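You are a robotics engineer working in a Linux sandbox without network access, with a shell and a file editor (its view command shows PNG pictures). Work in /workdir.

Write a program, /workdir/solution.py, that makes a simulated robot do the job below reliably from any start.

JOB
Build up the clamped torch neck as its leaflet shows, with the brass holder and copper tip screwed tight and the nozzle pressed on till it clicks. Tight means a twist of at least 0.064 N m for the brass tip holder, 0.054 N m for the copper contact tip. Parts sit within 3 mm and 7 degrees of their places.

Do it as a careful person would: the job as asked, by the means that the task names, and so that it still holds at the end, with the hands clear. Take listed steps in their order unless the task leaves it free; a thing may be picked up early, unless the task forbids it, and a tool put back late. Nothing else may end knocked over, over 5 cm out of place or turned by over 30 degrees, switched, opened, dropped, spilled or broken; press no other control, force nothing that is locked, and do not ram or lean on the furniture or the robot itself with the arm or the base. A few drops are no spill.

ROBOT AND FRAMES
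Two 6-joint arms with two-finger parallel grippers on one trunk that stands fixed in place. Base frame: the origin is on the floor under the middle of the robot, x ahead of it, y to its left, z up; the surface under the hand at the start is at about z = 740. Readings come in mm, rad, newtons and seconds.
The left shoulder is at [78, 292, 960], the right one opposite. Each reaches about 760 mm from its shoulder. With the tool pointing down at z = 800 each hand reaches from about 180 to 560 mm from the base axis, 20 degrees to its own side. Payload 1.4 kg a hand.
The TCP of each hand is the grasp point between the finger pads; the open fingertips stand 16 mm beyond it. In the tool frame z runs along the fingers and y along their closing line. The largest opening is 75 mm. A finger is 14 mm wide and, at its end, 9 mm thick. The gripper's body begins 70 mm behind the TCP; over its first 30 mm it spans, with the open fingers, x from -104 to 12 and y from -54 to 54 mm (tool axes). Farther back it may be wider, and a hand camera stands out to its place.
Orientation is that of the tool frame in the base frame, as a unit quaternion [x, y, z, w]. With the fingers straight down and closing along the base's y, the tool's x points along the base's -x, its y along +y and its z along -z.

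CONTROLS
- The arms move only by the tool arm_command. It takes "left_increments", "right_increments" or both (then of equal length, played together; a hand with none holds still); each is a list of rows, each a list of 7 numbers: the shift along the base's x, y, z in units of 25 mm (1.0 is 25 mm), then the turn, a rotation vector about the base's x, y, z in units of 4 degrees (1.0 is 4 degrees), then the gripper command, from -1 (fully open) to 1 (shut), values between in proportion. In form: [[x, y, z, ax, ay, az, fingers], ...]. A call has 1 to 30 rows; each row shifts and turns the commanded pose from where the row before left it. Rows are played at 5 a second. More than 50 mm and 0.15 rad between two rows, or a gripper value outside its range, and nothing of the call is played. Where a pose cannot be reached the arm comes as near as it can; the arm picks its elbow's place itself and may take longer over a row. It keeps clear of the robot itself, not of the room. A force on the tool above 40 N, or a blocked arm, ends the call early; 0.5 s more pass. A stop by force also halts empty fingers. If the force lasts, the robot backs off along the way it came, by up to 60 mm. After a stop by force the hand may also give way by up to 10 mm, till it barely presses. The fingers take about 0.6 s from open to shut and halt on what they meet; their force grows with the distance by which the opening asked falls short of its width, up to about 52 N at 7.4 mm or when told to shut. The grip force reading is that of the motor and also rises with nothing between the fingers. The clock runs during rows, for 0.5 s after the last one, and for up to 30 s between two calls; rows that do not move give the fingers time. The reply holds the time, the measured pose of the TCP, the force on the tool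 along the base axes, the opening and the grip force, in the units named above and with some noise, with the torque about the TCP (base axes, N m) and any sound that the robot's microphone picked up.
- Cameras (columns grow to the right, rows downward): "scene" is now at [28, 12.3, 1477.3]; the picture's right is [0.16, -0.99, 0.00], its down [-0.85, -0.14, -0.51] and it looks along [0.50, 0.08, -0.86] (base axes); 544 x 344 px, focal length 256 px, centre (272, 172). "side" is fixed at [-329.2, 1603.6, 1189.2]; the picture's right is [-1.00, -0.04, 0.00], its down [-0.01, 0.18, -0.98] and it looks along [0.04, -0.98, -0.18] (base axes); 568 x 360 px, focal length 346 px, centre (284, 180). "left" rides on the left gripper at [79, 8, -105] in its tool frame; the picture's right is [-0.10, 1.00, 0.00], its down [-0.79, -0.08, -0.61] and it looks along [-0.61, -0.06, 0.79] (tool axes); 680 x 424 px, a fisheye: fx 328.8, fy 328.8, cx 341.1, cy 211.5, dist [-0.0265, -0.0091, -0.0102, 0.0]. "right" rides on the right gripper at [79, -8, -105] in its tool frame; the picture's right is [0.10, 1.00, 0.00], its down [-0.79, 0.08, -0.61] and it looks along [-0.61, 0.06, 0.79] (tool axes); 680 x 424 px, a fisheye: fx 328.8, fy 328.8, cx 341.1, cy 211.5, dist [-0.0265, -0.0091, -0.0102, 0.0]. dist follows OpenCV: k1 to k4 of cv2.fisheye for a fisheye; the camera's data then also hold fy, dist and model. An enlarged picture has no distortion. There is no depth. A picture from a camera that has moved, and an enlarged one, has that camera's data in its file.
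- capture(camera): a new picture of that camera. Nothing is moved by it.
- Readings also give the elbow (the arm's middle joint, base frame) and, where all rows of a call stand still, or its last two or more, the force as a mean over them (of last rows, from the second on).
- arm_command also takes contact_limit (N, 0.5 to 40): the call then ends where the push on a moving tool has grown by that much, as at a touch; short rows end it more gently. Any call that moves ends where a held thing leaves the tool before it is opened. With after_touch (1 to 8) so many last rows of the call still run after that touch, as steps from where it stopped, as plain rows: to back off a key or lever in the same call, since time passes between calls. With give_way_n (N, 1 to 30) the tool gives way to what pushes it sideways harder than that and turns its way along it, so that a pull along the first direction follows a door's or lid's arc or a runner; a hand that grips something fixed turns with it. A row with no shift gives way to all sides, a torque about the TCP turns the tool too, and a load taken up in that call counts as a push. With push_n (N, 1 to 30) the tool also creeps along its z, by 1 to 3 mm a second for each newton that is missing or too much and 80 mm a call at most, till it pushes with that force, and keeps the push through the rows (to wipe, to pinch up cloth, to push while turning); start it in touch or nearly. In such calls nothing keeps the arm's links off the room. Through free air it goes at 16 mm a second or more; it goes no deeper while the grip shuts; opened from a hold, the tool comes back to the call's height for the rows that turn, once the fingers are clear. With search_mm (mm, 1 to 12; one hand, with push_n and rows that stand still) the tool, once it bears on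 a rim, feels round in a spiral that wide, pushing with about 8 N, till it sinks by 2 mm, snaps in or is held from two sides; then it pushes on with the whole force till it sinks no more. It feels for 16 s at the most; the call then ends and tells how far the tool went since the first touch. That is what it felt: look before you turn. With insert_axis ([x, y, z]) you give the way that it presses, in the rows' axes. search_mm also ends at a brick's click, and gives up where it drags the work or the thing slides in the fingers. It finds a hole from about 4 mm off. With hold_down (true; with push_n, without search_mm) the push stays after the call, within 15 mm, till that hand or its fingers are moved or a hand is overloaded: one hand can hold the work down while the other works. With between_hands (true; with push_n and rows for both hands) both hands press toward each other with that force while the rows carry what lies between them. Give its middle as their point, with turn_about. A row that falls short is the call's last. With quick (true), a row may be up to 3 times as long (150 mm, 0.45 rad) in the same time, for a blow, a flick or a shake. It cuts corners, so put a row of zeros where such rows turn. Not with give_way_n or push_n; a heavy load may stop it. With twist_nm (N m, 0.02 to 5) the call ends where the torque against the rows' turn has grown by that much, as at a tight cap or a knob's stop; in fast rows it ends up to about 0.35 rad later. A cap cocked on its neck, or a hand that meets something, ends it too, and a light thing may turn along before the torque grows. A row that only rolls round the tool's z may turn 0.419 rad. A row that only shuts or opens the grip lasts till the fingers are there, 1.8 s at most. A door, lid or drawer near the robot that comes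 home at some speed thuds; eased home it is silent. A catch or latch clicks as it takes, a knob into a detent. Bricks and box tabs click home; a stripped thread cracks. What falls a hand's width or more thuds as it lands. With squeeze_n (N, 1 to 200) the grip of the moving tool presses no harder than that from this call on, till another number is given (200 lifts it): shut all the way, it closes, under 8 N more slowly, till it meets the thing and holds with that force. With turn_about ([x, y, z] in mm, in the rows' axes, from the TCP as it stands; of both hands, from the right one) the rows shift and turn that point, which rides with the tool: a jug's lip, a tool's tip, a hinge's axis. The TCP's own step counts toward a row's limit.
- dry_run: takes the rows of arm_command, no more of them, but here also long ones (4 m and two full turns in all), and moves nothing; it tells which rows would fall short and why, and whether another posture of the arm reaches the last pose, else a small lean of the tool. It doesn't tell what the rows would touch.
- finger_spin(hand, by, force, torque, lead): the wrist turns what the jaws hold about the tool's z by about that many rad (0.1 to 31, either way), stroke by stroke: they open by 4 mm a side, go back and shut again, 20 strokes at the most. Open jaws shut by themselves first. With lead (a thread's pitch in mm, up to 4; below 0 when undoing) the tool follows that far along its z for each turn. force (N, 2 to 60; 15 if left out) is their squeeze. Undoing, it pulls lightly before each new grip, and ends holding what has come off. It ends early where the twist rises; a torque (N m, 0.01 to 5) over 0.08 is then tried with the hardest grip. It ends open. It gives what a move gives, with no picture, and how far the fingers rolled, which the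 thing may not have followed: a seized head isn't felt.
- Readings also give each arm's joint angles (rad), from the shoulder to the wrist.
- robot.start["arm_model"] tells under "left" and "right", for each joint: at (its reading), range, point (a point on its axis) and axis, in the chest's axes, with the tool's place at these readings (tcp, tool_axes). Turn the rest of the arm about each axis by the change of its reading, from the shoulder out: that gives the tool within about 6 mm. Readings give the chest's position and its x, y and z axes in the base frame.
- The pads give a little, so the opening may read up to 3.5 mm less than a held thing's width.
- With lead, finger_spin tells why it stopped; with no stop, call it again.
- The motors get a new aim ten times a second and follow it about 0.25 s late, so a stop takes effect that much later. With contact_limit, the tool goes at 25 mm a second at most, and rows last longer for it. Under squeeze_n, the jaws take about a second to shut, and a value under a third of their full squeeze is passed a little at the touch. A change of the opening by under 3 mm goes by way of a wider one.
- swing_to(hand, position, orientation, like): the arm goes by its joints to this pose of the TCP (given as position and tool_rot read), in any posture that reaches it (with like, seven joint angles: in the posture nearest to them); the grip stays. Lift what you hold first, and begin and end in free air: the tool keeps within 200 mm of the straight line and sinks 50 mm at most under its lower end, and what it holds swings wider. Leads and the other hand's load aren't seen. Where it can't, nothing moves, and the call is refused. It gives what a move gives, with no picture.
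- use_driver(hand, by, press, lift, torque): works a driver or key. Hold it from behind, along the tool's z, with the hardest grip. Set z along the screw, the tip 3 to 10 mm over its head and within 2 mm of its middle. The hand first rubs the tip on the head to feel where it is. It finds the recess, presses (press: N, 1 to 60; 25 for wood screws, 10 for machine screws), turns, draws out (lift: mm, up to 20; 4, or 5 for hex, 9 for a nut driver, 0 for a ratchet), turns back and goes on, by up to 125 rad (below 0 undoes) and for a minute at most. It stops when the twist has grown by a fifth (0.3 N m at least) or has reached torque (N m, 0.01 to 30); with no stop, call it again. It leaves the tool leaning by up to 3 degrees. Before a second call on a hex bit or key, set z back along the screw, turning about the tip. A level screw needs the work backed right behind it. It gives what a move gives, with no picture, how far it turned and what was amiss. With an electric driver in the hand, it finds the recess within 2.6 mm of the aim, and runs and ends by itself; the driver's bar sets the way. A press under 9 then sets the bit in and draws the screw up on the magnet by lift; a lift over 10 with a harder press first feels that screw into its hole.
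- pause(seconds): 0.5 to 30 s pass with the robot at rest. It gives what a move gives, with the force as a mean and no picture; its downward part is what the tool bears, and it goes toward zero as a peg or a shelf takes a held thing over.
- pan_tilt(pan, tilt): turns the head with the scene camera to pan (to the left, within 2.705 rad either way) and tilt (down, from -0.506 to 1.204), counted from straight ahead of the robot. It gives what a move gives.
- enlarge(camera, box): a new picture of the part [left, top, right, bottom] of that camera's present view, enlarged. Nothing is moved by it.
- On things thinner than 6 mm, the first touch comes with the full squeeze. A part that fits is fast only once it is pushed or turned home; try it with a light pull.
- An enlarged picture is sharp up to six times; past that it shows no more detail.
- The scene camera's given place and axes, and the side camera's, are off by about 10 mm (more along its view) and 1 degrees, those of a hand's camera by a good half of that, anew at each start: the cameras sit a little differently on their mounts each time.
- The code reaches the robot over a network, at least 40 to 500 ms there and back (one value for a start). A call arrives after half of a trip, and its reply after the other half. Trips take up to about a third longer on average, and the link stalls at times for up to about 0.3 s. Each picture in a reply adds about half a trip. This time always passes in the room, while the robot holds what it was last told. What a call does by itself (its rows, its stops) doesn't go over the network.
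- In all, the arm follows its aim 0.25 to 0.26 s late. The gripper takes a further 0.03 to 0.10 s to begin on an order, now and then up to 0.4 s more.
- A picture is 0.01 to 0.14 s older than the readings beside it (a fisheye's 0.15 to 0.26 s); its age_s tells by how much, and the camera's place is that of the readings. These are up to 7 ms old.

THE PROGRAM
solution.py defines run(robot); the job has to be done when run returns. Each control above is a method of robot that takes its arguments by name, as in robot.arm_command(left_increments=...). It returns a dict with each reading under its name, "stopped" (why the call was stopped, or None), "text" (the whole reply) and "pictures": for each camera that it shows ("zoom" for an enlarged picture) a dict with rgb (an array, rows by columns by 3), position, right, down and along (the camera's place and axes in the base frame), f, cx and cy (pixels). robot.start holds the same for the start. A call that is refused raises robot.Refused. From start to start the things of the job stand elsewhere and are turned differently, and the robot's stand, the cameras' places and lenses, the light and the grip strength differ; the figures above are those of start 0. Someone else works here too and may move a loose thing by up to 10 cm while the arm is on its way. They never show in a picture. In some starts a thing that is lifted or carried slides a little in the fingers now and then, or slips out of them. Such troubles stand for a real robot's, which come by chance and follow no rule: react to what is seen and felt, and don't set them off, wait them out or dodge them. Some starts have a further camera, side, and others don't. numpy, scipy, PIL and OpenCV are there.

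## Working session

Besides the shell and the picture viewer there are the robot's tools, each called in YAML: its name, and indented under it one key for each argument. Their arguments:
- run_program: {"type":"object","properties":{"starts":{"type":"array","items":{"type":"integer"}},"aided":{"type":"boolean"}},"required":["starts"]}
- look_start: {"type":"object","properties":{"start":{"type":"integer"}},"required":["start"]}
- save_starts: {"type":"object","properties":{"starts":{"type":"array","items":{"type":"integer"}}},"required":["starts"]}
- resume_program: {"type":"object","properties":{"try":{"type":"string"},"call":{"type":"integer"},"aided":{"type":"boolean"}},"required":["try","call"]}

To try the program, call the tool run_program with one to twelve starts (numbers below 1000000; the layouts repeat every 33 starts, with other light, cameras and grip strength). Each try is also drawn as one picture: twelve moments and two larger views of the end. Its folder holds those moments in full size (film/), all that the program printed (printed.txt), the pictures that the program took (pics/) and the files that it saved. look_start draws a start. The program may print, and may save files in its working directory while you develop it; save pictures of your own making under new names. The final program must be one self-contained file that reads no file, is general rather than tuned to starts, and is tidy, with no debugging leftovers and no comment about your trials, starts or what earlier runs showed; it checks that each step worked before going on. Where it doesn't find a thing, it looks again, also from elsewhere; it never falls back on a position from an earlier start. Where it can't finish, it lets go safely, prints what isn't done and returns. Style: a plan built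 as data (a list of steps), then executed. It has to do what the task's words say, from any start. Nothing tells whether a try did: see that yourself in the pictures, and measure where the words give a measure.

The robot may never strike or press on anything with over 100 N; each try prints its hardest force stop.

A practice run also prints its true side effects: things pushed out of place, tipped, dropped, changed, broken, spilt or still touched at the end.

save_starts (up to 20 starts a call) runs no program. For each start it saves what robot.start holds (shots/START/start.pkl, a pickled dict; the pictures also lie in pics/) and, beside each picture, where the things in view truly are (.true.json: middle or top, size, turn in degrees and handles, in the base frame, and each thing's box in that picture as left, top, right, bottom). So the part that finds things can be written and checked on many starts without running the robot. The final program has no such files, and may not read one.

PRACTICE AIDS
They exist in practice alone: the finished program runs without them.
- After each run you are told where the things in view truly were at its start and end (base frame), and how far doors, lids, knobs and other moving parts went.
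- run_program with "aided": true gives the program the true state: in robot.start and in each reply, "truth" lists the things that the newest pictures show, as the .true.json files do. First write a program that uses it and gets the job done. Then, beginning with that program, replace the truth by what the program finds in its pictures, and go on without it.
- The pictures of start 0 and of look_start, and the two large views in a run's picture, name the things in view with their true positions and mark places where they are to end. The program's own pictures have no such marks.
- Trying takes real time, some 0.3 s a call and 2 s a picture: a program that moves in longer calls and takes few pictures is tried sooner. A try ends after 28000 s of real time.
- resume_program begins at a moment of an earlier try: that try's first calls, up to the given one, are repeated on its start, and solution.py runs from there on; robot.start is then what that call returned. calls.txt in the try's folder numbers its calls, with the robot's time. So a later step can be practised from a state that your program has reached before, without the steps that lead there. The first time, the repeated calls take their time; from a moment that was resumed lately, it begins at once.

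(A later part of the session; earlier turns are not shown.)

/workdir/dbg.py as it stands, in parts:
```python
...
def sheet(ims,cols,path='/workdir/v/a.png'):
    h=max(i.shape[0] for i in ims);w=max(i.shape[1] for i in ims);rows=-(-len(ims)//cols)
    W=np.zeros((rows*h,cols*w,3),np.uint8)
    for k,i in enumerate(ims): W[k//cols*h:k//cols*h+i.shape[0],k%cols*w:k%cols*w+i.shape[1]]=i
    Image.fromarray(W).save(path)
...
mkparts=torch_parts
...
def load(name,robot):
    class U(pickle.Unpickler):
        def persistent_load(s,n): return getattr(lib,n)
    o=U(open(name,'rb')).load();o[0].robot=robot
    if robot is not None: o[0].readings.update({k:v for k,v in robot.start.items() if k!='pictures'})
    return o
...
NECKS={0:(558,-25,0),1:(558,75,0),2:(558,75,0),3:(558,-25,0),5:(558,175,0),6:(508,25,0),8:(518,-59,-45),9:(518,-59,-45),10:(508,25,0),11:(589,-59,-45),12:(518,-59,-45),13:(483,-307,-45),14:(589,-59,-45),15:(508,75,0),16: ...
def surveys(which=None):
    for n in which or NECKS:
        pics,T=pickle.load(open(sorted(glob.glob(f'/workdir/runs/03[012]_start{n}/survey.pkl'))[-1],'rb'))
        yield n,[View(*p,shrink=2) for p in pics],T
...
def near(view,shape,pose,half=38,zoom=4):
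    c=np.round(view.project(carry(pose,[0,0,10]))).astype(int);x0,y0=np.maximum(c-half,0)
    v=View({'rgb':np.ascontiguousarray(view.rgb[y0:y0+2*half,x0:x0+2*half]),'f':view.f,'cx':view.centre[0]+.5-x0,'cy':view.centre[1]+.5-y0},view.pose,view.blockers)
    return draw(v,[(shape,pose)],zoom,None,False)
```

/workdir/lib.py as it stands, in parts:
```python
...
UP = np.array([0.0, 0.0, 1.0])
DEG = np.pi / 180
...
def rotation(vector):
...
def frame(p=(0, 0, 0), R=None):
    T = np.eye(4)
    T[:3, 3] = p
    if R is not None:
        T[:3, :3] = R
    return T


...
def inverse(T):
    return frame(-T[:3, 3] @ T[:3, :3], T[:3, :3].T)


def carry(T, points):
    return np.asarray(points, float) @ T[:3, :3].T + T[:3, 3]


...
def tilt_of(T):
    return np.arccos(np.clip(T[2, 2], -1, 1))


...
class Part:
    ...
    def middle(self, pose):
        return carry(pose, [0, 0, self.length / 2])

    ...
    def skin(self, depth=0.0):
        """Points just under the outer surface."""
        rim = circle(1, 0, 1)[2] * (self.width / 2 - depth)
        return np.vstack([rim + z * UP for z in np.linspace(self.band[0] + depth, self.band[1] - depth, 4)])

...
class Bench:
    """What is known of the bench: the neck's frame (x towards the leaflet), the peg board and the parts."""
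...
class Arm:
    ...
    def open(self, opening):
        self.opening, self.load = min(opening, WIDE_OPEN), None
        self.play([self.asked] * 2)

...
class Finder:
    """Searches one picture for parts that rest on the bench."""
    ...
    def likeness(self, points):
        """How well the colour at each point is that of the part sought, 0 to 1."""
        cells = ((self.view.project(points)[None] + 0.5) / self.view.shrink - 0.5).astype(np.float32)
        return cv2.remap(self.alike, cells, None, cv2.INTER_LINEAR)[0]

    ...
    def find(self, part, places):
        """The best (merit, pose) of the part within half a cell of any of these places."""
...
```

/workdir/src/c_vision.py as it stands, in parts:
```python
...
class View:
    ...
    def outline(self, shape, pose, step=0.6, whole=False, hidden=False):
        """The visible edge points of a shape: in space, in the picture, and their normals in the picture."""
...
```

```bash
cd /workdir; cat src/k_work.py src/l_job.py
```

```text
# ---------------------------------------------------------------- handling the parts

# Where a part is aimed at each try to put it on, in mm forwards and to the left
AIMS = ((0, 0), (-1.5, 0), (0, 1.2), (0, -1.2), (1.5, 0), (-3, 0), (-1, 2.2), (-1, -2.2), (3, 0), (0, 0))
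SEATED = 1.3    # how far over its seat a part that is home may seem to be


def pick_up(arms, arm, part, grasp, place):
    """Looks at a part from close by, grips it and lifts it; gives where it has to be set down on the way, if it has to."""
    arm.shift = np.zeros(3)
    try:
        for _ in range(3):
            arm.opening = grasp.opening
            arm.travel(grasp.hover)
            sight_loose(arm, part, 16)
            former, (_, grasp, place) = grasp, plan_fetch(arms, part, [arm], grasp.hand)
            if angle_between(former.hand, grasp.hand) < 20 * DEG:
                break
        else:
            raise Trouble(f"it is not clear how the {part.name} lies")
    finally:
        part.tried.append(grasp.hand)
    part.pose, arm.opening = grasp.foot, grasp.opening
    arm.line(grasp.hover, 8, trim=0.5)
    arm.line(backed(grasp.hand, CLOSE_LOOK), 6, trim=0.5)
    sight_loose(arm, part, 5)
    arm.line(backed(grasp.hand, 5), 3, trim=0.5)
    arm.settle(grasp.hand, 2)
    if part.width < 15 and abs(part.pose[2, 2]) < 0.1:
        arm.touch_down(grasp.hand, 10, 0.0)
    arm.shut(FULL_SQUEEZE)
    arm.load, arm.hold, part.pose, part.lifted = part, inverse(grasp.hand) @ part.pose, None, True
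    arm.line(raised(grasp.hand, 35), 6, trim=0.5)
    measure_hold(arm)
    return place


def set_down(arm, place):
    """Lowers the held part at a place till the table takes it, and leaves it there."""
    part, arm.shift = arm.load, np.zeros(3)
    arm.travel(raised(place.hand, 35))
    if not arm.holds(part):
        raise Trouble(f"the {part.name} is no longer between the fingers")
    see_hold(arm)
    R = (place.hand @ arm.hold)[:3, :3]
    place.foot = frame(place.foot[:3, 3], swing(R[:, 2], place.foot[:3, 2]) @ R)
    place.hand = place.foot @ inverse(arm.hold)
    arm.settle(raised(place.hand, 12), 4)
    arm.touch_down(place.hand, 14, 0.5)
    arm.open(place.opening)
    part.pose = frame(place.foot[:3, 3], part.level(place.foot[:3, :3]))
    arm.line(backed(arm.aim, 10 + np.linalg.norm(difference(place.hover, place.hand)[:3])), 5, trim=0.5)


def check_hold(arm):
    """Makes sure that the held part can be put on as it lies in the fingers; gives the frame to do it in."""
    reach, base = stance(arm, arm.load, arm.hold)
    if reach < 0 or purchase(arm.load, inverse(arm.hold)) < 2:
        raise Trouble(f"the {arm.load.name} lies badly in the fingers")
    return base


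def take_bearings(arm):
    sight_neck(arm)
    measure_hold(arm)
    check_hold(arm)


def put_on(arm):
    """Feels the held part on to the neck, lowers it till it rests and lets go."""
    part, bench, arm.shift = arm.load, arm.bench, np.zeros(3)
    base = check_hold(arm)

    def at(forward, height, tilt=0.0, left=0.0):
        return poised(arm.hold, base @ frame([forward, left, part.mouth + height], rotation([0, -tilt * DEG, 0])))

    def foot():
        return (inverse(base) @ arm.pose @ arm.hold)[:3, 3] - part.mouth * UP

    arm.travel(at(0, bench.summit + 20 - part.mouth))
    for height in (bench.summit + 8 - part.mouth, 9):
        take_bearings(arm)
        arm.line(at(0, height), 4, trim=0.5)
    rest = part.loose - part.mouth
    for ahead, left in AIMS:
        way = np.add(part.way, [ahead, 0, 0])
        arm.line(at(*way[0] + [0, 4, 0], left), 3, trim=0.5)
        take_bearings(arm)
        arm.line(at(*way[0], left), 1.2, trim=np.array([0.5, 0.5, 0.9, 0.5, 0.5, 0.5]))
        arm.follow([at(*key, left) for a, b in zip(way, way[1:])
                    for key in np.linspace(a, b, int(max(abs(b - a) / [1.2, 1.2, 2.5])) + 2)[1:]])
        if foot()[2] < way[-1, 1] / 2 + 0.5 and np.hypot(*foot()[:2]) < 5:
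            arm.follow([at(0, height) for height in np.linspace(way[-1, 1], rest, int(abs(rest - way[-1, 1]) / 2) + 2)])
            measure_hold(arm)
            if foot()[2] < min(rest + 5, rest / 2):
                break
        forward, left, _ = foot()
        arm.line(at(forward, 8, 0, left), 2)
    else:
        raise Trouble(f"the {part.name} does not go on")
    part.pose = spun(heading((arm.pose @ arm.hold)[:3, 0]), bench.top + part.loose * UP)
    part.mounted = True
    arm.open(2 * part.radius + 14)
    arm.line(backed(arm.aim, 45), 6, trim=0.5)
    sight_mounted(arm, part)


class Wrench:
    """A hand at a part on the neck; it turns about the neck's axis, and angles count from the middle of its sweep."""
    STROKE, PITCH = 60 * DEG, 1.0

    def __init__(self, arm, part, higher, leans, sweep):
        self.arm, self.part, self.sweep, self.low = arm, part, sweep, part.low + higher
        self.height, self.angle, self.opening = part.pose[2, 3] - arm.bench.top[2], 0.0, 2 * part.radius + 12
        arm.opening, arm.shift = self.opening, np.zeros(3)
        body, found = hand_spheres(30, arm.chain.sign)[FINGER_SPHERES:], []
        for (rank, self.lean), turn in product(enumerate(leans), np.arange(-20, 21, 10) * DEG):
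            self.centre = arm.outward(arm.bench.top) + turn
            hands = [self.hand(angle) for angle in (-sweep, 0, sweep)]
            room = min(arm.bench.clearance(placed(body, hand)) for hand in hands)
            found.append((min(arm.reach(*hands), 0.13, (room - 6) / 50) - rank / 100 - abs(turn) / 100, self.lean, self.centre))
        _, self.lean, self.centre = max(found)

    def hand(self, angle, down=0.0):
        return frame(self.arm.bench.top + (self.height - down) * UP) @ grip(self.centre + angle, self.lean * DEG, self.low)

    def come_near(self):
        goal = self.hand(self.angle)
        if angle_between(self.arm.aim, goal) > 5 * DEG or np.linalg.norm(difference(self.arm.aim, goal)[:3]) > 55:
            self.arm.travel(backed(goal, 45))

    def sight(self):
        """Measures the part, and leaves the open fingers round it; gives how far it is over its seat."""
        self.come_near()
        self.height = sight_mounted(self.arm, self.part)
        self.come_near()
        self.arm.line(self.hand(self.angle), 6, trim=0.5)
        return self.height - self.part.seat

    def turn(self, angle, down=0.0, trim=0.0):
        angles = np.linspace(self.angle, angle, int(abs(angle - self.angle) / (7.6 * DEG)) + 2)[1:]
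        self.angle = angle
        self.arm.follow([self.hand(step, down) for step in angles], trim)

    def shut(self, squeeze):
        self.arm.shut(squeeze)
        if not self.arm.holds(self.part):
            raise Trouble(f"the fingers have missed the {self.part.name}")

    def stroke(self, start, squeeze, length=STROKE, pieces=1, give=np.inf):
        """Grips, turns clockwise and opens; gives the twists felt, and whether the jaws were forced apart by give."""
        self.turn(start, trim=0.5)
        if squeeze:
            self.shut(squeeze)
        narrowest, twists = self.arm.gap, []
        for angle in np.linspace(start, max(start - length, -self.sweep), pieces + 1)[1:]:
            self.turn(angle, down=1.5)
            lever = (self.arm.pose[:3, 3] - self.arm.bench.top) / 1000
            twists.append(self.arm.read("wrist_torque")[2] + np.cross(lever, self.arm.read("force"))[2])
            narrowest = min(narrowest, self.arm.gap)
            if forced := self.arm.gap > narrowest + give:
                break
        if squeeze:
            self.arm.open(self.opening)
            self.height = max(self.part.seat, self.height - self.PITCH * (start - self.angle) / (2 * np.pi))
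        return twists, forced

    def leave(self):
        self.arm.line(backed(self.arm.aim, 45), 8, trim=0.5)


def screw_by_flats(arm, part):
    """Screws a hexagon on till it forces the jaws apart and no longer follows them, which takes over 0.1 N m.

    Both its ends look alike, but only one takes the stud: the other slips right down over it and turns freely."""
    wrench, before, free_strokes = Wrench(arm, part, 0, (45, 50, 55, 60), 40 * DEG), None, 0
    for _ in range(10):
        left, yaw = wrench.sight(), heading(part.pose[:3, 0])
        if before is not None and abs(wrapped(yaw - before, 60 * DEG)) < 5 * DEG and left < SEATED:
            return wrench.leave()
        if left < SEATED and free_strokes >= 16:
            part.pose, part.mounted, part.end_known = part.end_for_end(part.pose), False, True
            raise Trouble(f"the {part.name} is upside down")
        start = wrapped(yaw + 20 * DEG - wrench.centre, 60 * DEG) + 10 * DEG
        for count in range(12 if left > 3 else 8):
            near_seat = wrench.height < part.seat + SEATED
            _, forced = wrench.stroke(start, 20, pieces=4 if near_seat else 1, give=0.5)
            if forced and near_seat:
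                break
            start = wrench.angle + wrench.STROKE
        before = yaw if forced and count == 0 else None
        free_strokes = free_strokes + count + 1 if left < SEATED and not forced else 0
    raise Trouble(f"the {part.name} does not come tight")


def screw_by_friction(arm, part, tight):
    """Screws a round part down to its seat, till the hardest grip slips on it at more than the twist called tight."""
    wrench = Wrench(arm, part, 3, (45, 50, 55, 60), 30 * DEG)
    left = wrench.sight()
    for _ in range(6):
        for _ in range(int(6 * max(left, 0) / wrench.PITCH) + 2):
            wrench.stroke(30 * DEG, FULL_SQUEEZE)
        if wrench.sight() < SEATED:
            gripping, idle = ([wrench.stroke(18 * DEG, squeeze, 36 * DEG, 3)[0] for _ in range(4)]
                              for squeeze in (FULL_SQUEEZE, 0))
            twist = np.mean(gripping, 0).max() - np.mean(idle)
            print(f"The {part.name} resists a twist of {twist:.3f} N m.")
            if twist > tight:
                return wrench.leave()
        left = wrench.height - part.seat
    raise Trouble(f"the {part.name} does not come tight")


def press_home(arm, part):
    """Pushes a part straight down, harder and harder, till it clicks."""
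    wrench = Wrench(arm, part, 8, (35, 40, 45, 50, 55, 60), 0.0)
    for _ in range(4):
        left = wrench.sight()
        if left < (2 if "snap" in arm.link.heard else 0.6):
            return wrench.leave()
        wrench.shut(FULL_SQUEEZE)
        start, sunk = arm.pose[2, 3], 0.0
        for force in np.arange(2, 31, 1.5):
            arm.push(wrench.hand(0, sunk), -force * UP)
            sunk = start - arm.pose[2, 3]
            if "snap" in arm.link.heard or sunk > left + 6:
                break
        arm.line(wrench.hand(0, sunk), 4)
        arm.open(wrench.opening)
        part.pose = raised(part.pose, -min(sunk, left))
    raise Trouble(f"the {part.name} does not click home")


# ---------------------------------------------------------------- the job

HOOK_ON = ((-3.5, 4, 15), (-3.5, -1.5, 15), (-0.5, -3, 15), (1.5, -4, 14), (1, -6.5, 6), (0.3, -9, 1))
SLIDE_IN = ((-3, 3, 0), (-3, -1.5, 0), (-1.5, -3.5, 0), (1, -4, 0), (0, -6, 0))
HOOK_OVER = ((-2.5, 4, 10), (-2.5, -1.2, 10), (-0.5, -2.5, 10), (1.5, -3.5, 9), (1, -6.5, 4), (0.3, -9, 1))


def torch_parts():
    """The parts, those that are easiest to tell in a picture first."""
    return [
        Part("insulator ring", RING, 29, 12, (0, 12), 1.2, (0.83, 0.14), True, 0, -28, -28, HOOK_ON),
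        Part("copper contact tip", TIP, 10, 34, (8, 27), 11, (0.56, 0.46), False, 26, 21, 18, SLIDE_IN),
        Part("brass tip holder", HOLDER, 12, 26, (0, 26), 9, (0.17, 0.65), True, 7.85, 3, 0, SLIDE_IN),
        Part("nozzle", NOZZLE, 27, 76, (0, 54), 16, None, False, 24, -5, -16, HOOK_OVER),
        Part("gas diffuser", DIFFUSER, 20, 24, (0, 24), 4, (0.03, 0.06), True, 26, 0, 0, HOOK_ON)]


class Job:
    """The robot at the bench."""
    LIKELY, SURE = 0.55, 0.72   # merits of a find
    NEAR, WIDE = (range(-260, 0, 80), range(-300, 200, 80)), (range(-260, 160, 80), range(-620, 280, 80))

    def __init__(self, robot):
        self.link, self.bench = Link(robot), Bench(torch_parts())
        self.head, self.arms = Head(self.link), [Arm(self.link, side, self.bench) for side in ("left", "right")]

    def rise(self):
        for arm in self.arms:
            arm.rise()

    def survey(self):
        """Finds the neck, and then the parts."""
        bench, head = self.bench, self.head
        for point in (None, [500, 0, TABLE], [400, 450, TABLE], [400, -450, TABLE]):
            for guess in clamp_guesses(head.glance(point)):
                head.glance(carry(guess, [-90, -50, -NECK_HEIGHT]))
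                fit = fit_clamp(head.study(carry(guess, list(product((-70, 70), (-200, 60), (-150, 30))))), guess)
                if fit.score > 0.7:
                    head.error = levelling(head.wide, fit.pose)
                    bench.neck = head.error @ fit.pose
                    self.arms.sort(key=lambda arm: np.linalg.norm(bench.top - arm.chain.shoulder))
                    return self.look_over(self.NEAR)
        raise Trouble("the clamped neck is not in sight")

    def look_over(self, area):
        """Finds the peg board and the loose parts in an area, with the head; gives the merit of each find."""
        bench, places, merits = self.bench, self.bench.spots(*area), {}
        self.head.glance()
        view = self.head.study(np.vstack([places + corner for corner in product((-50, 50), (-50, 50), (0, 60))]))
        board = find_board(view, bench.neck)
        bench.board = bench.board if board is None else board
        finder = Finder(view, bench, 80, 0.7)
        for part in bench.parts:
            if not part.mounted:
                merits[part], pose = finder.find(part, places)
                if merits[part] > (self.LIKELY if part.pose is None else self.SURE):
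                    part.pose = pose
        return merits

    def search(self, part):
        """Looks for a lost part with the head, then on the neck, then from above with the hands' cameras."""
        self.rest()
        best = self.look_over(self.WIDE)[part], part.pose
        if best[0] > self.SURE:
            return
        part.pose = None
        if part.lifted and seek_on_neck(self.take(self.arms[0]), part):
            return
        spots = list(self.bench.spots((-20, -180), (-40, 140, -220, -400)))
        for spot in ([] if best[1] is None else [np.r_[part.middle(best[1])[:2], TABLE]]) + spots:
            if best[0] <= self.SURE:
                best = max(best, self.look_down(part, spot), key=lambda find: find[0])
        if best[0] <= self.LIKELY:
            raise Trouble(f"the {part.name} is nowhere to be seen")
        part.pose = best[1]

    def look_down(self, part, spot):
        """The best (merit, pose) of a part round a spot on the table, as the nearer hand's camera sees it."""
        arm = self.take(min(self.arms, key=lambda arm: np.linalg.norm(spot - arm.chain.shoulder)))
        arm.shift, beyond = np.zeros(3), carry(spun(arm.outward(spot), spot), [80, 0, 0])
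        if not any(face(arm, beyond, 0, lean, 190) for lean in (-10, 10, 30)):
            return 0.0, None
        places = spot + list(product(range(-100, 101, 40), range(-100, 101, 40), (0,)))
        return Finder(arm.look(places, 20), self.bench, 40, 5.0).find(part, places)

    def rest(self, but=None):
        for arm in self.arms:
            if arm is not but:
                arm.rest()

    def take(self, arm):
        """Makes an arm ready for work, with the other one out of its way."""
        self.rest(but=arm)
        if not arm.calibrated:
            calibrate(arm)
        return arm

    def mount(self, part):
        """Fetches a part, changing the grip on the table if need be, and puts it on the neck."""
        for _ in range(3):
            if part.pose is None:
                self.search(part)
            if part.mounted:
                return
            arm, grasp, place = plan_fetch(self.arms, part, self.arms)
            place = pick_up(self.arms, self.take(arm), part, grasp, place)
            if place is None:
                return put_on(arm)
            set_down(arm, place)
        raise Trouble(f"no good grip has been found on the {part.name}")

    def recover(self):
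        """After trouble, gets the hands empty and clear."""
        for arm in self.arms:
            if arm.load is not None and arm.holds(arm.load):
                arm.withdraw(raised(arm.aim, 40))
                place = resting_place(arm, arm.load, arm.hold)
                if place is None:
                    raise Trouble(f"there is no place to put the {arm.load.name} down")
                set_down(arm, place)
            elif abs(arm.q - RAISED)[1:].max() > 0.1:
                arm.open(max(arm.opening, arm.gap + 12))
                arm.withdraw(backed(arm.aim, 40))

    def let_go(self):
        if self.bench.neck is not None:
            self.recover()
            self.rest()

    def do(self, name, fasten=None, *arguments):
        part = next(part for part in self.bench.parts if part.name == name)
        if not part.mounted:
            self.mount(part)
        if fasten:
            fasten(self.take(self.arms[0]), part, *arguments)

    def attempt(self, action, *arguments):
        """Carries out a step, beginning anew after trouble; gives whether it was done."""
        for count in range(8):
            try:
                if count and self.bench.neck is not None:
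                    self.recover()
                action(self, *arguments)
                return True
            except (Trouble, ArithmeticError, LookupError, ValueError, cv2.error) as trouble:
                print(f"Trouble: {trouble}.")
        return False


PLAN = [
    ("raise the arms out of the head's view", Job.rise),
    ("find the neck and the parts", Job.survey),
    ("slide the insulator ring over the neck", Job.do, "insulator ring"),
    ("set the brass tip holder on the stud", Job.do, "brass tip holder"),
    ("screw the brass tip holder tight", Job.do, "brass tip holder", screw_by_flats),
    ("slide the gas diffuser over the holder", Job.do, "gas diffuser"),
    ("set the copper contact tip in the holder", Job.do, "copper contact tip"),
    ("screw the copper contact tip tight", Job.do, "copper contact tip", screw_by_friction, 0.054),
    ("slide the nozzle over the tip", Job.do, "nozzle"),
    ("press the nozzle on till it clicks", Job.do, "nozzle", press_home),
    ("take the hands away", Job.rest)]


def run(robot):
    job = Job(robot)
    for index, (words, *step) in enumerate(PLAN):
        if not job.attempt(*step):
            job.attempt(Job.let_go)
            print("Not done:", "; ".join(step[0] for step in PLAN[index:]))
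            return
        print("Done:", words)
```

```bash
cd /workdir; kill -- -$(cat /tmp/bash_jobs.1000/8438c713cc88/pid); sleep 1; cat t8.out; cat t8.py; cat o1.txt; cat dbg.py; cat devrun.py; cat mk.sh lg.sh dev.sol st.py
```

```text
0 | 0.99   1   1  -0 t 0/ 0 | 0.98   0  -1  -0 t 0/ 0 | 0.80   1  -1  -0 t 0/ 0 | 0.86   0   1   0 t 1/ 0 | 0.88   1   0   0 t 1/ 0 4.8s
1 | 0.98   0  -1  -0 t 0/ 0 | 0.96  -0  -3   0 t 0/ 0 | 0.79  -0   0   0 t 0/ 0 | 0.94  -0   1   0 t 0/ 0 | 0.90   1  -0   0 t 0/ 0 4.1s
2 | 0.99  -0  -0   0 t 0/ 0 | 0.95  -0   1  -0 t 0/ 0 | 0.81   1  -2   0 t 0/ 0 | 0.98   1  -0   0 t 0/ 0 | 0.96   0  -2   0 t 0/ 0 3.9s
3 | 1.00   2   0  -0 t 0/ 0 | 0.98   1  -0   0 t 0/ 0 | 1.00   1   0  -0 t 0/ 0 | 0.94   2   1  -0 t 0/ 0 | 0.89   2   0  -0 t 1/ 0 3.2s
5 | 1.00   1   0  -0 t 0/ 0 | 0.97   0  -2   0 t 0/ 0 | 0.89   1  -1   0 t 0/ 0 | 0.88  -0  -1   0 t 0/ 0 | 0.93   1  -1   0 t 0/ 0 3.9s
6 | 0.82   0  -1  -0 t44/44 | 0.97   1  -2  -0 t 0/ 0 | 0.75   1  -0   0 t 0/ 0 | 0.95  -0   1   0 t 0/ 0 | 0.86   0  -0  -0 t 1/ 0 7.1s
8 | 0.82   0  -1   0 t37/37 | 1.00   1  -1  -0 t 0/ 0 | 0.87   1  -2   0 t 0/ 0 | 0.94   2  -1   0 t 0/ 0 | 0.66   1  -1  -0 t91/90 21.1s
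9 | 0.98   1  -1  -0 t 0/ 0 | 0.96   1  -1  -0 t 0/ 0 | 0.92   0  -2   0 t 0/ 0 | 0.88   1  -1  -0 t 0/ 0 | 0.94   1  -1   0 t 0/ 0 3.2s
10 | 0.99   0   1  -0 t 0/ 0 | 1.00   0  -1  -0 t 0/ 0 | 0.93   1   0  -0 t 0/ 0 | 0.91   0  -2   0 t 1/ 0 | 0.90   1  -2   0 t 1/ 0 3.4s
11 | 0.99   1  -1  -0 t 1/ 0 | 0.95   0   0   0 t 0/-1 | 0.92   0  -2  -0 t 0/ 0 | 0.94   1  -1  -0 t 0/ 0 | 0.86   1  -1  -0 t 0/ 0 3.3s
12 | 1.00   1  -1  -0 t 1/ 0 | 0.96  -0  -1   0 t 0/ 0 | 0.89   1  -2  -0 t90/90 | 0.95   1  -2   0 t 0/ 0 | 0.89   1  -2   0 t 0/ 0 4.7s
13 | 0.99  -1  -3  -0 t 0/ 0 | 0.97   1  -2  -0 t 0/ 0 | 0.92   1  -2  -0 t 0/ 0 | 0.90  -0  -2   0 t 0/ 0 | 0.84   0  -0  -0 t 1/ 0 3.4s
14 | 0.99   2  -1  -0 t 1/ 0 | 0.96   2  -0   0 t 0/ 0 | 0.89   0  -1   0 t 0/ 0 | 0.97   1  -1   0 t 0/ 0 | 0.87   1  -1   0 t 1/ 0 2.5s
15 | 0.98   0  -1   0 t 0/ 0 | 0.96   1  -0  -0 t 0/ 0 | 0.78  -0  -1   0 t 0/ 0 | 0.98   1   0  -0 t 0/ 0 | 0.93   1  -1  -0 t 1/ 0 4.4s
16 | 0.99   0   0  -0 t 0/ 0 NONE | 0.97   1   1   0 t 0/ 0 | 0.87  -0  -0  -0 t 0/ 0 | 0.89  -0   1   0 t 0/ 0 4.0s
17 | 1.00   1  -3  -0 t 0/ 0 | 1.00  -1  -0  -0 t 0/ 0 | 0.96   0   0   0 t 0/ 0 | 0.94  -1  -2  -0 t 0/ 0 | 0.85  -1   0   0 t 1/ 0 3.6s
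18 | 0.99   0   0  -0 t 0/ 0 | 0.95   1   0  -0 t 0/ 0 | 0.81   0  -1  -0 t90/90 | 0.95   1  -0   0 t 0/ 0 | 0.87  -0  -2   0 t 1/ 0 4.3s
19 | 0.99   1  -1  -0 t 0/ 0 | 0.95   1  -1  -0 t 0/ 0 | 0.87   1  -1  -0 t 0/ 0 | 0.93   1  -1   0 t 1/ 0 | 0.87   1  -2  -0 t 1/ 0 3.6s
SAVED benches.pkl time 0
from dbg import *
import time,sys
H=pickle.load(open('heads.pkl','rb'));ims=[];out={}
for n,V,T in surveys([int(a) for a in sys.argv[1:]]):
    v=V[2];v.pose,neck,B=H[n];N=frame([*NECKS[n][:2],883],rotation(NECKS[n][2]*DEG*UP));M=N@inverse(neck)
    b=Bench(mkparts());b.neck,b.board=neck,B;F=Finder(v,b,80,.7);t=time.time()
    places=carry(neck,[[x,y,-143] for x in np.arange(-260,30,80) for y in np.arange(-300,230,80)]);print(n,end=' ')
    for k in range(5):
        p=b.parts[k];m,p.pose=F.find(p,places);tr=T.get(p.name) or T.get('conical '+p.name)
        if p.pose is None: print('NONE',end=' ');continue
        e=carry(M,p.middle(p.pose))-tr['centre'] if tr else np.zeros(3)
        print('| %.2f %3.0f %3.0f %3.0f t%2.0f/%2.0f'%(m,*e,tilt_of(p.pose)/DEG,tr['tilt'] if tr else -1),end=' ')
        ims.append(draw(v,[(p.shape,p.pose)],1,(100,100),False))
    print('%.1fs'%(time.time()-t));out[n]=b
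sheet(ims,15)
class L: robot=None;readings={'time':0}
if len(sys.argv)==1: save('benches.pkl',L(),out)
from lib import *
from PIL import Image
import pickle
np.set_printoptions(precision=2,suppress=True,linewidth=170)
def draw(view,items,zoom=1,crop=None,flip=True,gamma=0.75):
    im=cv2.resize(view.rgb,None,fx=zoom,fy=zoom,interpolation=cv2.INTER_CUBIC)
    im=(255*(im/255.)**gamma).astype(np.uint8);pts=[]
    for shape,pose in items:
        _,px,n=view.outline(shape,pose,0.6)
        if not len(px): continue
        d,w=[x[:,0] for x in view.edges_near(px,n,1.5)];pts.append(px)
        for uv,r,ww in zip(px,d,w):
            u,v=np.round((uv+.5)*zoom-.5).astype(int)
            cv2.circle(im,(int(u),int(v)),1 if zoom>1 else 0,(0,255,0) if abs(r)<1.2 and ww>.3 else (255,0,255),-1)
    if crop and pts:
        p=np.vstack(pts);c=((p.min(0)+p.max(0))/2*zoom).astype(int);w,h=crop
        im=np.pad(im,((h,h),(w,w),(0,0)))[c[1]+h-h//2:c[1]+h+h//2,c[0]+w-w//2:c[0]+w+w//2]
    return im[::-1,::-1] if flip else im
def sheet(ims,cols,path='/workdir/v/a.png'):
    h=max(i.shape[0] for i in ims);w=max(i.shape[1] for i in ims);rows=-(-len(ims)//cols)
    W=np.zeros((rows*h,cols*w,3),np.uint8)
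    for k,i in enumerate(ims): W[k//cols*h:k//cols*h+i.shape[0],k%cols*w:k%cols*w+i.shape[1]]=i
    Image.fromarray(W).save(path)
import lib,os,copy
NAMES={'ring':'insulator ring','holder':'brass tip holder','diffuser':'gas diffuser','tip':'copper contact tip','nozzle':'conical nozzle'}
mkparts=torch_parts
def truth(link,name):
    return next((t for t in link.readings.get('truth',[]) if name in t['name']),None)
def from_truth(link,bench):
    for p in bench.parts:
        t=truth(link,p.name)
        if t and not p.mounted: p.pose=frame([*t['centre'][:2],t['foot_top_z'][0]],rotation(UP*t['yaw']*DEG))
    t=truth(link,'blue peg board')
    if t: bench.board=frame([*t['centre'][:2],740],rotation(UP*t['yaw']*DEG))
def save(name,link,*objs):
    r=link.robot;link.robot=None
    ids={id(getattr(lib,n)):n for n in('NECK','RING','HOLDER','DIFFUSER','TIP','NOZZLE')}
    class P(pickle.Pickler):
        def persistent_id(s,o): return ids.get(id(o))
    P(open(name,'wb')).dump((link,)+objs);link.robot=r
    print('SAVED',name,'time',link.readings['time'])
def load(name,robot):
    class U(pickle.Unpickler):
        def persistent_load(s,n): return getattr(lib,n)
    o=U(open(name,'rb')).load();o[0].robot=robot
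    if robot is not None: o[0].readings.update({k:v for k,v in robot.start.items() if k!='pictures'})
    return o
def show(T): return f"{T[:3,3]} z{np.degrees(T[:2,2])} yaw {np.degrees(heading(T[:3,0])):.1f}"
def dd(a,b): return difference(a,b)*[1,1,1,57.3,57.3,57.3]
import json,glob
def picfile(path):
    p=json.load(open(path[:-4]+'.json'));p['rgb']=np.asarray(Image.open(path).convert('RGB'));return p
NECKS={0:(558,-25,0),1:(558,75,0),2:(558,75,0),3:(558,-25,0),5:(558,175,0),6:(508,25,0),8:(518,-59,-45),9:(518,-59,-45),10:(508,25,0),11:(589,-59,-45),12:(518,-59,-45),13:(483,-307,-45),14:(589,-59,-45),15:(508,75,0),16:(412,448,45),17:(558,25,0),18:(508,125,0),19:(589,-59,-45)}
def surveys(which=None):
    for n in which or NECKS:
        pics,T=pickle.load(open(sorted(glob.glob(f'/workdir/runs/03[012]_start{n}/survey.pkl'))[-1],'rb'))
        yield n,[View(*p,shrink=2) for p in pics],T
def callpic(run,call):
    calls=[l.split() for l in open(f'/workdir/runs/{run}/calls.txt') if l[0].isdigit()]
    k=sum(c[-1] in('capture','enlarge') for c in calls if int(c[0])<=call)
    fs=[f for f in sorted(glob.glob(f'/workdir/runs/{run}/pics/*.png')) if not os.path.basename(f).startswith('000')]
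    return picfile(fs[k-1])
def replay(job,run,first):
    """Makes the link hand out the recorded pictures from this call on."""
    n=[first-1];calls={int(l.split()[0]):l.split()[-1] for l in open(f'/workdir/runs/{run}/calls.txt') if l[0].isdigit()}
    def call(control,**k):
        n[0]+=1
        while calls[n[0]]!=control: n[0]+=1
        p=callpic(run,n[0]) if control in('capture','enlarge') else None
        return {'pictures':{'scene':p,'zoom':p},'text':'','stopped':None}
    job.link.call=call
def near(view,shape,pose,half=38,zoom=4):
    c=np.round(view.project(carry(pose,[0,0,10]))).astype(int);x0,y0=np.maximum(c-half,0)
    v=View({'rgb':np.ascontiguousarray(view.rgb[y0:y0+2*half,x0:x0+2*half]),'f':view.f,'cx':view.centre[0]+.5-x0,'cy':view.centre[1]+.5-y0},view.pose,view.blockers)
    return draw(v,[(shape,pose)],zoom,None,False)
"""Development wrapper: logs what lib does. solution.py = 'from devrun import *'."""
from dbg import *
import sys,lib,time,builtins,traceback
IMS=[];S={'n':0,'job':None,'t0':time.time()}
LOG=open('log.txt','w') if os.getcwd()!='/workdir' else None
def log(*a):
    j=S['job'];print('[%d %.0fs]'%(S['n'],j.link.readings['time'] if j else 0),*a,file=LOG,flush=True)
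def both(*a): builtins.print(*a);log(*a)
lib.print=lambda *a:(log if str(a[0]).startswith('Done') else both)(*a)
def wrap(owner,name,after=None,before=None):
    f=getattr(owner,name)
    def g(*a,**k):
        if before: before(*a,**k)
        r=f(*a,**k)
        if after: after(r,*a,**k)
        return r
    setattr(owner,name,g)
def tr(part):
    t=truth(S['job'].link,part.name);return t and (t['centre'],t['yaw'],t['tilt'],t['foot_top_z'])
def keep(tag,view,items):
    im=np.ascontiguousarray(draw(view,items));im=cv2.resize(im,None,fx=.5,fy=.5,interpolation=cv2.INTER_AREA)
    cv2.putText(im,'%d %s'%(S['n'],tag),(2,12),0,.4,(255,255,0));os.makedirs('ims',exist_ok=True);Image.fromarray(im).save('ims/%04d.png'%S['n'])
def counted(self,control,**k):
    S['n']+=1
wrap(lib.Link,'call',before=counted,after=lambda r,self,control,**k:[log('  !!',control,l) for l in r['text'].split('\n') if l.startswith(('heard','stopped')) or 'fall short' in l or 'out of reach' in l])
wrap(lib.Arm,'look',lambda v,*a,**k:S.update(view=v))
wrap(lib.Arm,'learn',before=lambda arm,v,f:(log('  neck',arm.side[0],dd(f.pose,arm.bench.neck),'%.2f'%f.score,f.count),keep('neck %.2f'%f.score,v,[(arm.bench.stack(1),f.pose)])))
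wrap(lib,'sight_neck',lambda r,arm,*a,**k:r or (log('  NECK NOT SEEN'),keep('NO neck',S['view'],[(NECK,arm.bench.neck)])))
wrap(lib.Arm,'find_fingers',lambda r,arm:(log('  fingers',r,dd(arm.fingers,frame())),keep('fingers',S['view'],[(Fingers(arm.gap),S['view'].pose@inverse(arm.mount)@arm.fingers)])))
wrap(lib,'see_part',lambda f,arm,part,pose,*a:(log('  see',part.name,'held' if arm.load else 'on' if part.mounted else 'loose',dd(f.pose,pose),'%.2f'%f.score,f.count,'| rel',f.pose[:3,3]-arm.bench.top,'gap',arm.gap,tr(part)),keep('%s %.2f'%(part.name[-6:],f.score),S['view'],[(part.shape,f.pose)])))
def desc(arm,g,part):
    h=inverse(g.foot)@g.hand;lean=np.degrees(np.arctan2(-h[2,0],-h[2,2]));tips=carry(h,FINGERTIP)
    return f"{arm.side[0]} c{g.cost:.0f} l{lean:.0f} lo{tips[:,2].min():.0f} o{g.opening-2*part.radius:.0f} p{purchase(part,h):.0f} {show(g.hand)}"
wrap(lib,'plan_fetch',lambda r,arms,part,*a:log(' plan',part.name,desc(r[0],r[1],part),r[2] and 'RELAY '+show(r[2].foot)))
def foot(arm):
    top=arm.bench.top;Rr=rotation(-arm.outward(top)*UP);P=arm.pose@arm.hold
    return np.r_[Rr@(P[:3,3]-top),np.degrees((Rr@P[:3,2])[:2])]
wrap(lib.Arm,'follow',lambda r,arm,poses,*a,**k:arm.load and np.linalg.norm(foot(arm)[:2])<15 and log('   foot',foot(arm),'miss',dd(arm.pose,poses[-1])[:3],'F',arm.read('force')))
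wrap(lib.Arm,'shut',lambda r,arm,sq:S.get('w') or log('  shut gap',arm.gap,arm.read('grasp_force'),'miss',dd(arm.pose,arm.aim)[:3],'F',arm.read('force')))
wrap(lib.Arm,'settle',lambda r,arm,goal,*a:log('  settled',dd(arm.pose,goal)[:3],'F',arm.read('force')))
wrap(lib.Arm,'touch_down',lambda r,arm,goal,*a:log('  touched',dd(arm.pose,goal)[:3],'F',arm.read('force')))
wrap(lib.Arm,'travel',lambda r,arm,*a:log('  travel',arm.side[0],arm.q,'shift',arm.shift))
wrap(lib.Job,'look_over',lambda r,job,*a:[log(' found',p.name,p.pose is not None and (p.middle(p.pose),round(tilt_of(p.pose)/DEG)),tr(p)) for p in job.bench.parts if not p.mounted])
wrap(lib.Finder,'find',lambda r,F,part,*a:log('  merit',part.name,'%.2f'%r[0]))
wrap(lib.Wrench,'stroke',lambda r,w,start,*a,**k:(S.update(w=0),log('  stroke %.0f..%.0f'%(start/DEG,w.angle/DEG),np.array(r[0]),r[1],np.array(S['g']),'miss',S['m'])),lambda *a,**k:S.update(w=1,g=[]))
wrap(lib.Wrench,'turn',lambda r,w,*a,**k:S.get('w') and (S['g'].append(w.arm.gap),S.update(m=dd(w.arm.pose,w.arm.aim)[:3])))
wrap(lib.Arm,'push',lambda r,arm,pose,f:log('  push',-f[2],'z %.1f'%(arm.pose[2,3]-arm.bench.top[2]),dd(arm.pose,pose),'F',arm.read('force')))
wrap(lib.Wrench,'__init__',lambda r,w,*a,**k:log(' wrench lean',w.lean))
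wrap(lib.Job,'__init__',lambda r,job,robot:S.update(job=job))
def snapshot(job,*step):
    k=[tuple(s[1:]) for s in lib.PLAN].index(step) if step in [tuple(s[1:]) for s in lib.PLAN] else 99
    r,w=job.link.robot,getattr(job.head,'wide',None);job.link.robot=job.head.wide=None
    ids={id(getattr(lib,n)):n for n in('NECK','RING','HOLDER','DIFFUSER','TIP','NOZZLE')}
    class P(pickle.Pickler):
        def persistent_id(s,o): return ids.get(id(o))
    P(open('step%d.pkl'%k,'wb')).dump((job.link,job,S['n']));job.link.robot,job.head.wide=r,w
    log('STEP',k,'real %.0f'%(time.time()-S['t0']))
wrap(lib.Job,'attempt',before=snapshot)
_play=lib.Arm.play
def play(arm,aims,*a,**k):
    if arm.load is not None and arm.load.name in S.get('drop',[]) and len(aims)>9:
        S['drop'].remove(arm.load.name);rng=np.random.default_rng(int(arm.link.readings['time']*10))
        _play(arm,aims[:rng.integers(1,len(aims)-2)]);o=arm.opening;arm.opening=arm.gap+6
        log('DROP',arm.load.name,carry(inverse(arm.bench.neck),arm.pose[:3,3])+143*UP)
        _play(arm,[arm.asked]*4);arm.opening=o;_play(arm,[arm.asked]*4)
        raise Trouble('test drop')
    return _play(arm,aims,*a,**k)
lib.Arm.play=play
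def shown(*a):
    if sys.exc_info()[0] not in (None,Trouble): log(traceback.format_exc())
    (log if str(a[0]).startswith('Done') or 'test drop' in a[0] else both)(*a)
lib.print=shown
def run(robot,resume=None,steps=None,drop=()):
    S['drop']=[NAMES[n].replace('conical ','') for n in drop]
    if resume:
        link,job,S['n']=load(resume,robot);S['job']=job
        for a in job.arms: a.steady,a.random=False,np.random.default_rng(0)
        for p,new in zip(job.bench.parts,torch_parts()): p.way,p.low,p.letdowns=new.way,new.low,getattr(p,'letdowns',[])
    else: job=lib.Job(robot)
    try:
        for k in steps or range(len(lib.PLAN)):
            if not job.attempt(*lib.PLAN[k][1:]):
                both('NOT DONE',lib.PLAN[k][0]);job.attempt(lib.Job.let_go);return
        both('ALL DONE real %.0f s, %d calls'%(time.time()-S['t0'],S['n']))
    except Exception: both(traceback.format_exc())
#!/bin/bash
# lib.py = all sources; "mk.sh final" also makes it the solution
cd /workdir && cat src/*.py > lib.py && python -m py_compile lib.py && { [ "$1" = final ] && cp lib.py solution.py; true; }
#!/bin/bash
# lg.sh START [from to] [grep pattern]: part of the last log of that start (or of the run folder given)
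f=/workdir/runs/$1/log.txt; [ -f $f ] || f=$(ls /workdir/runs/*_start$1/log.txt | tail -1)
awk -v a=${2:-0} -v b=${3:-99999} '{n=substr($1,2)+0} n>=a&&n<=b' $f | grep -v 'so far' | grep -E "${4:-.}" | sed -E 's/ +/ /g; s/\[ /[/g; s/ \]/]/g; s/\.0([],])/\1/g; s/insulator |brass tip |copper contact |gas //' | cut -c1-${W:-170}
import sys; sys.path.insert(0,'/workdir')
import devrun
def run(robot): devrun.run(robot)
import sys,re,glob,collections
import numpy as np
S=collections.defaultdict(list);lost=[]
for d in sorted(sum((glob.glob('runs/%s_*'%a) for a in sys.argv[1:]),[])):
    prev=None
    try: L=open(d+'/log.txt').read().split('\n')
    except: continue
    for i,l in enumerate(L):
        k=re.match(r'\[(\d+) \d+s\]\s+see (.*?) (held|loose|on) \[(.*?)\] ([\d.]+) (\d+) \| rel \[(.*?)\] gap [\d.]+ (.*)',l)
        if k:
            rel=np.array(k[7].split(),float);t=eval(k[8])
            if 'not where it was' in L[i+1]: lost.append((d[5:],k[1],k[2][-6:],k[5]))
            elif k[3]!='loose' or np.hypot(*rel[:2])>25: S[k[2][-6:],k[3],'lying' if t and k[3]=='loose' and 20<t[2]<160 else ''].append(float(k[5]))
for k in sorted(S): v=np.array(S[k]);print(k,len(v),np.round(np.percentile(v,[0,5,25,50]),2))
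print(lost)
```

```bash
cd /workdir; cat > t20.py <<'E'
from dbg import *
import time,sys,lib
H=pickle.load(open('heads.pkl','rb'));ims=[]
om=Finder.merit
def merit(self,part,fit):
    m=om(self,part,fit)
    whole = len(self.view.outline(part.shape, fit.pose, whole=True, hidden=True)[0])
    colour = np.percentile(self.likeness(carry(fit.pose, part.skin(1.2))), 60)
    if part.name==want:
        e=carry(M,part.middle(fit.pose))-tr['centre']
        print('   m %.2f score %.2f cnt %d/%d col %.2f tilt %.0f'%(m,fit.score,fit.count,whole,colour,tilt_of(fit.pose)/DEG),e)
        ims.append(near(self.view,part.shape,fit.pose))
    return m
Finder.merit=merit
for n,k0 in ((0,2),(8,0)):
  for n,V,T in surveys([n]):
    v=V[2];v.pose,neck,B=H[n];N=frame([*NECKS[n][:2],883],rotation(NECKS[n][2]*DEG*UP));M=N@inverse(neck)
    b=Bench(mkparts());b.neck,b.board=neck,B;F=Finder(v,b,80,.7);t=time.time();want=b.parts[k0].name
    places=carry(neck,[[x,y,-143] for x in np.arange(-260,30,80) for y in np.arange(-300,230,80)]);print(n)
    for k in range(k0+1):
        p=b.parts[k];tr=T.get(p.name) or T.get('conical '+p.name);m,p.pose=F.find(p,places)
sheet(ims,5)
E
./mk.sh; time python t20.py
```

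```text
0
   m 0.48 score 0.84 cnt 306/306 col 0.39 tilt 0 [ 0.86 -0.58 -0.  ]
   m 0.49 score 0.84 cnt 306/306 col 0.39 tilt 0 [ 0.86 -0.59  0.01]
   m 0.49 score 0.83 cnt 306/306 col 0.39 tilt 0 [ 0.87 -0.59 -0.  ]
   m 0.43 score 0.84 cnt 306/306 col 0.34 tilt 0 [ 0.85 -0.59 -0.01]
   m 0.41 score 0.72 cnt 306/306 col 0.38 tilt 1 [ 0.75 -0.63 -0.  ]
   m 0.14 score 0.34 cnt 306/306 col 0.28 tilt 90 [-53.29 193.16 -19.1 ]
   m 0.20 score 0.49 cnt 306/306 col 0.27 tilt 90 [ 1.31 -0.57 -7.03]
   m 0.17 score 0.32 cnt 306/306 col 0.36 tilt 90 [-55.31 192.68 -18.98]
   m 0.06 score 0.38 cnt 306/306 col 0.11 tilt 90 [ -88.15 -317.65  -19.02]
   m 0.06 score 0.35 cnt 306/306 col 0.12 tilt 90 [ -77.35 -316.88  -18.98]
   m 0.73 score 0.73 cnt 213/306 col 0.93 tilt 23 [ 12.76  -0.39 -10.74]
   m 0.86 score 0.86 cnt 197/306 col 0.94 tilt 19 [ 12.11  -1.16 -10.63]
   m 0.90 score 0.90 cnt 215/306 col 0.94 tilt 22 [ 12.85  -1.47 -11.03]
   m 0.85 score 0.85 cnt 206/306 col 0.89 tilt 16 [ 11.27  -1.11 -10.67]
   m 0.79 score 0.79 cnt 198/306 col 0.84 tilt 21 [ 11.66   2.6  -10.93]
8
   m 0.53 score 0.53 cnt 283/418 col 0.97 tilt 0 [ 3.89  0.06 -7.01]
   m 0.52 score 0.52 cnt 284/418 col 0.97 tilt 0 [ 3.82  0.11 -6.98]
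   m 0.58 score 0.58 cnt 328/418 col 0.75 tilt 0 [-0.62 -1.06 -7.08]
   m 0.39 score 0.39 cnt 398/397 col 0.93 tilt 90 [ 0.66 -0.47  1.48]
   m 0.40 score 0.40 cnt 384/384 col 0.76 tilt 90 [0.27 2.74 1.52]
   m 0.45 score 0.45 cnt 382/383 col 0.89 tilt 90 [-0.14 -1.02  1.59]
   m 0.43 score 0.43 cnt 343/374 col 0.91 tilt 91 [-0.82 -3.24  1.47]
   m 0.32 score 0.40 cnt 377/377 col 0.54 tilt 90 [-2.4   0.01  1.48]
   m 0.67 score 0.67 cnt 401/422 col 0.95 tilt 28 [ 1.28  2.01 -2.08]
   m 0.61 score 0.61 cnt 393/406 col 0.94 tilt 27 [ 1.27  0.31 -1.56]
   m 0.67 score 0.67 cnt 402/423 col 0.95 tilt 28 [ 1.2   1.99 -1.97]
   m 0.61 score 0.61 cnt 344/418 col 0.94 tilt 28 [ 1.15  0.62 -1.48]
   m 0.61 score 0.61 cnt 344/420 col 0.94 tilt 28 [ 1.24  0.65 -1.67]
real	0m18.582s
user	0m9.482s
sys	0m8.725s
```

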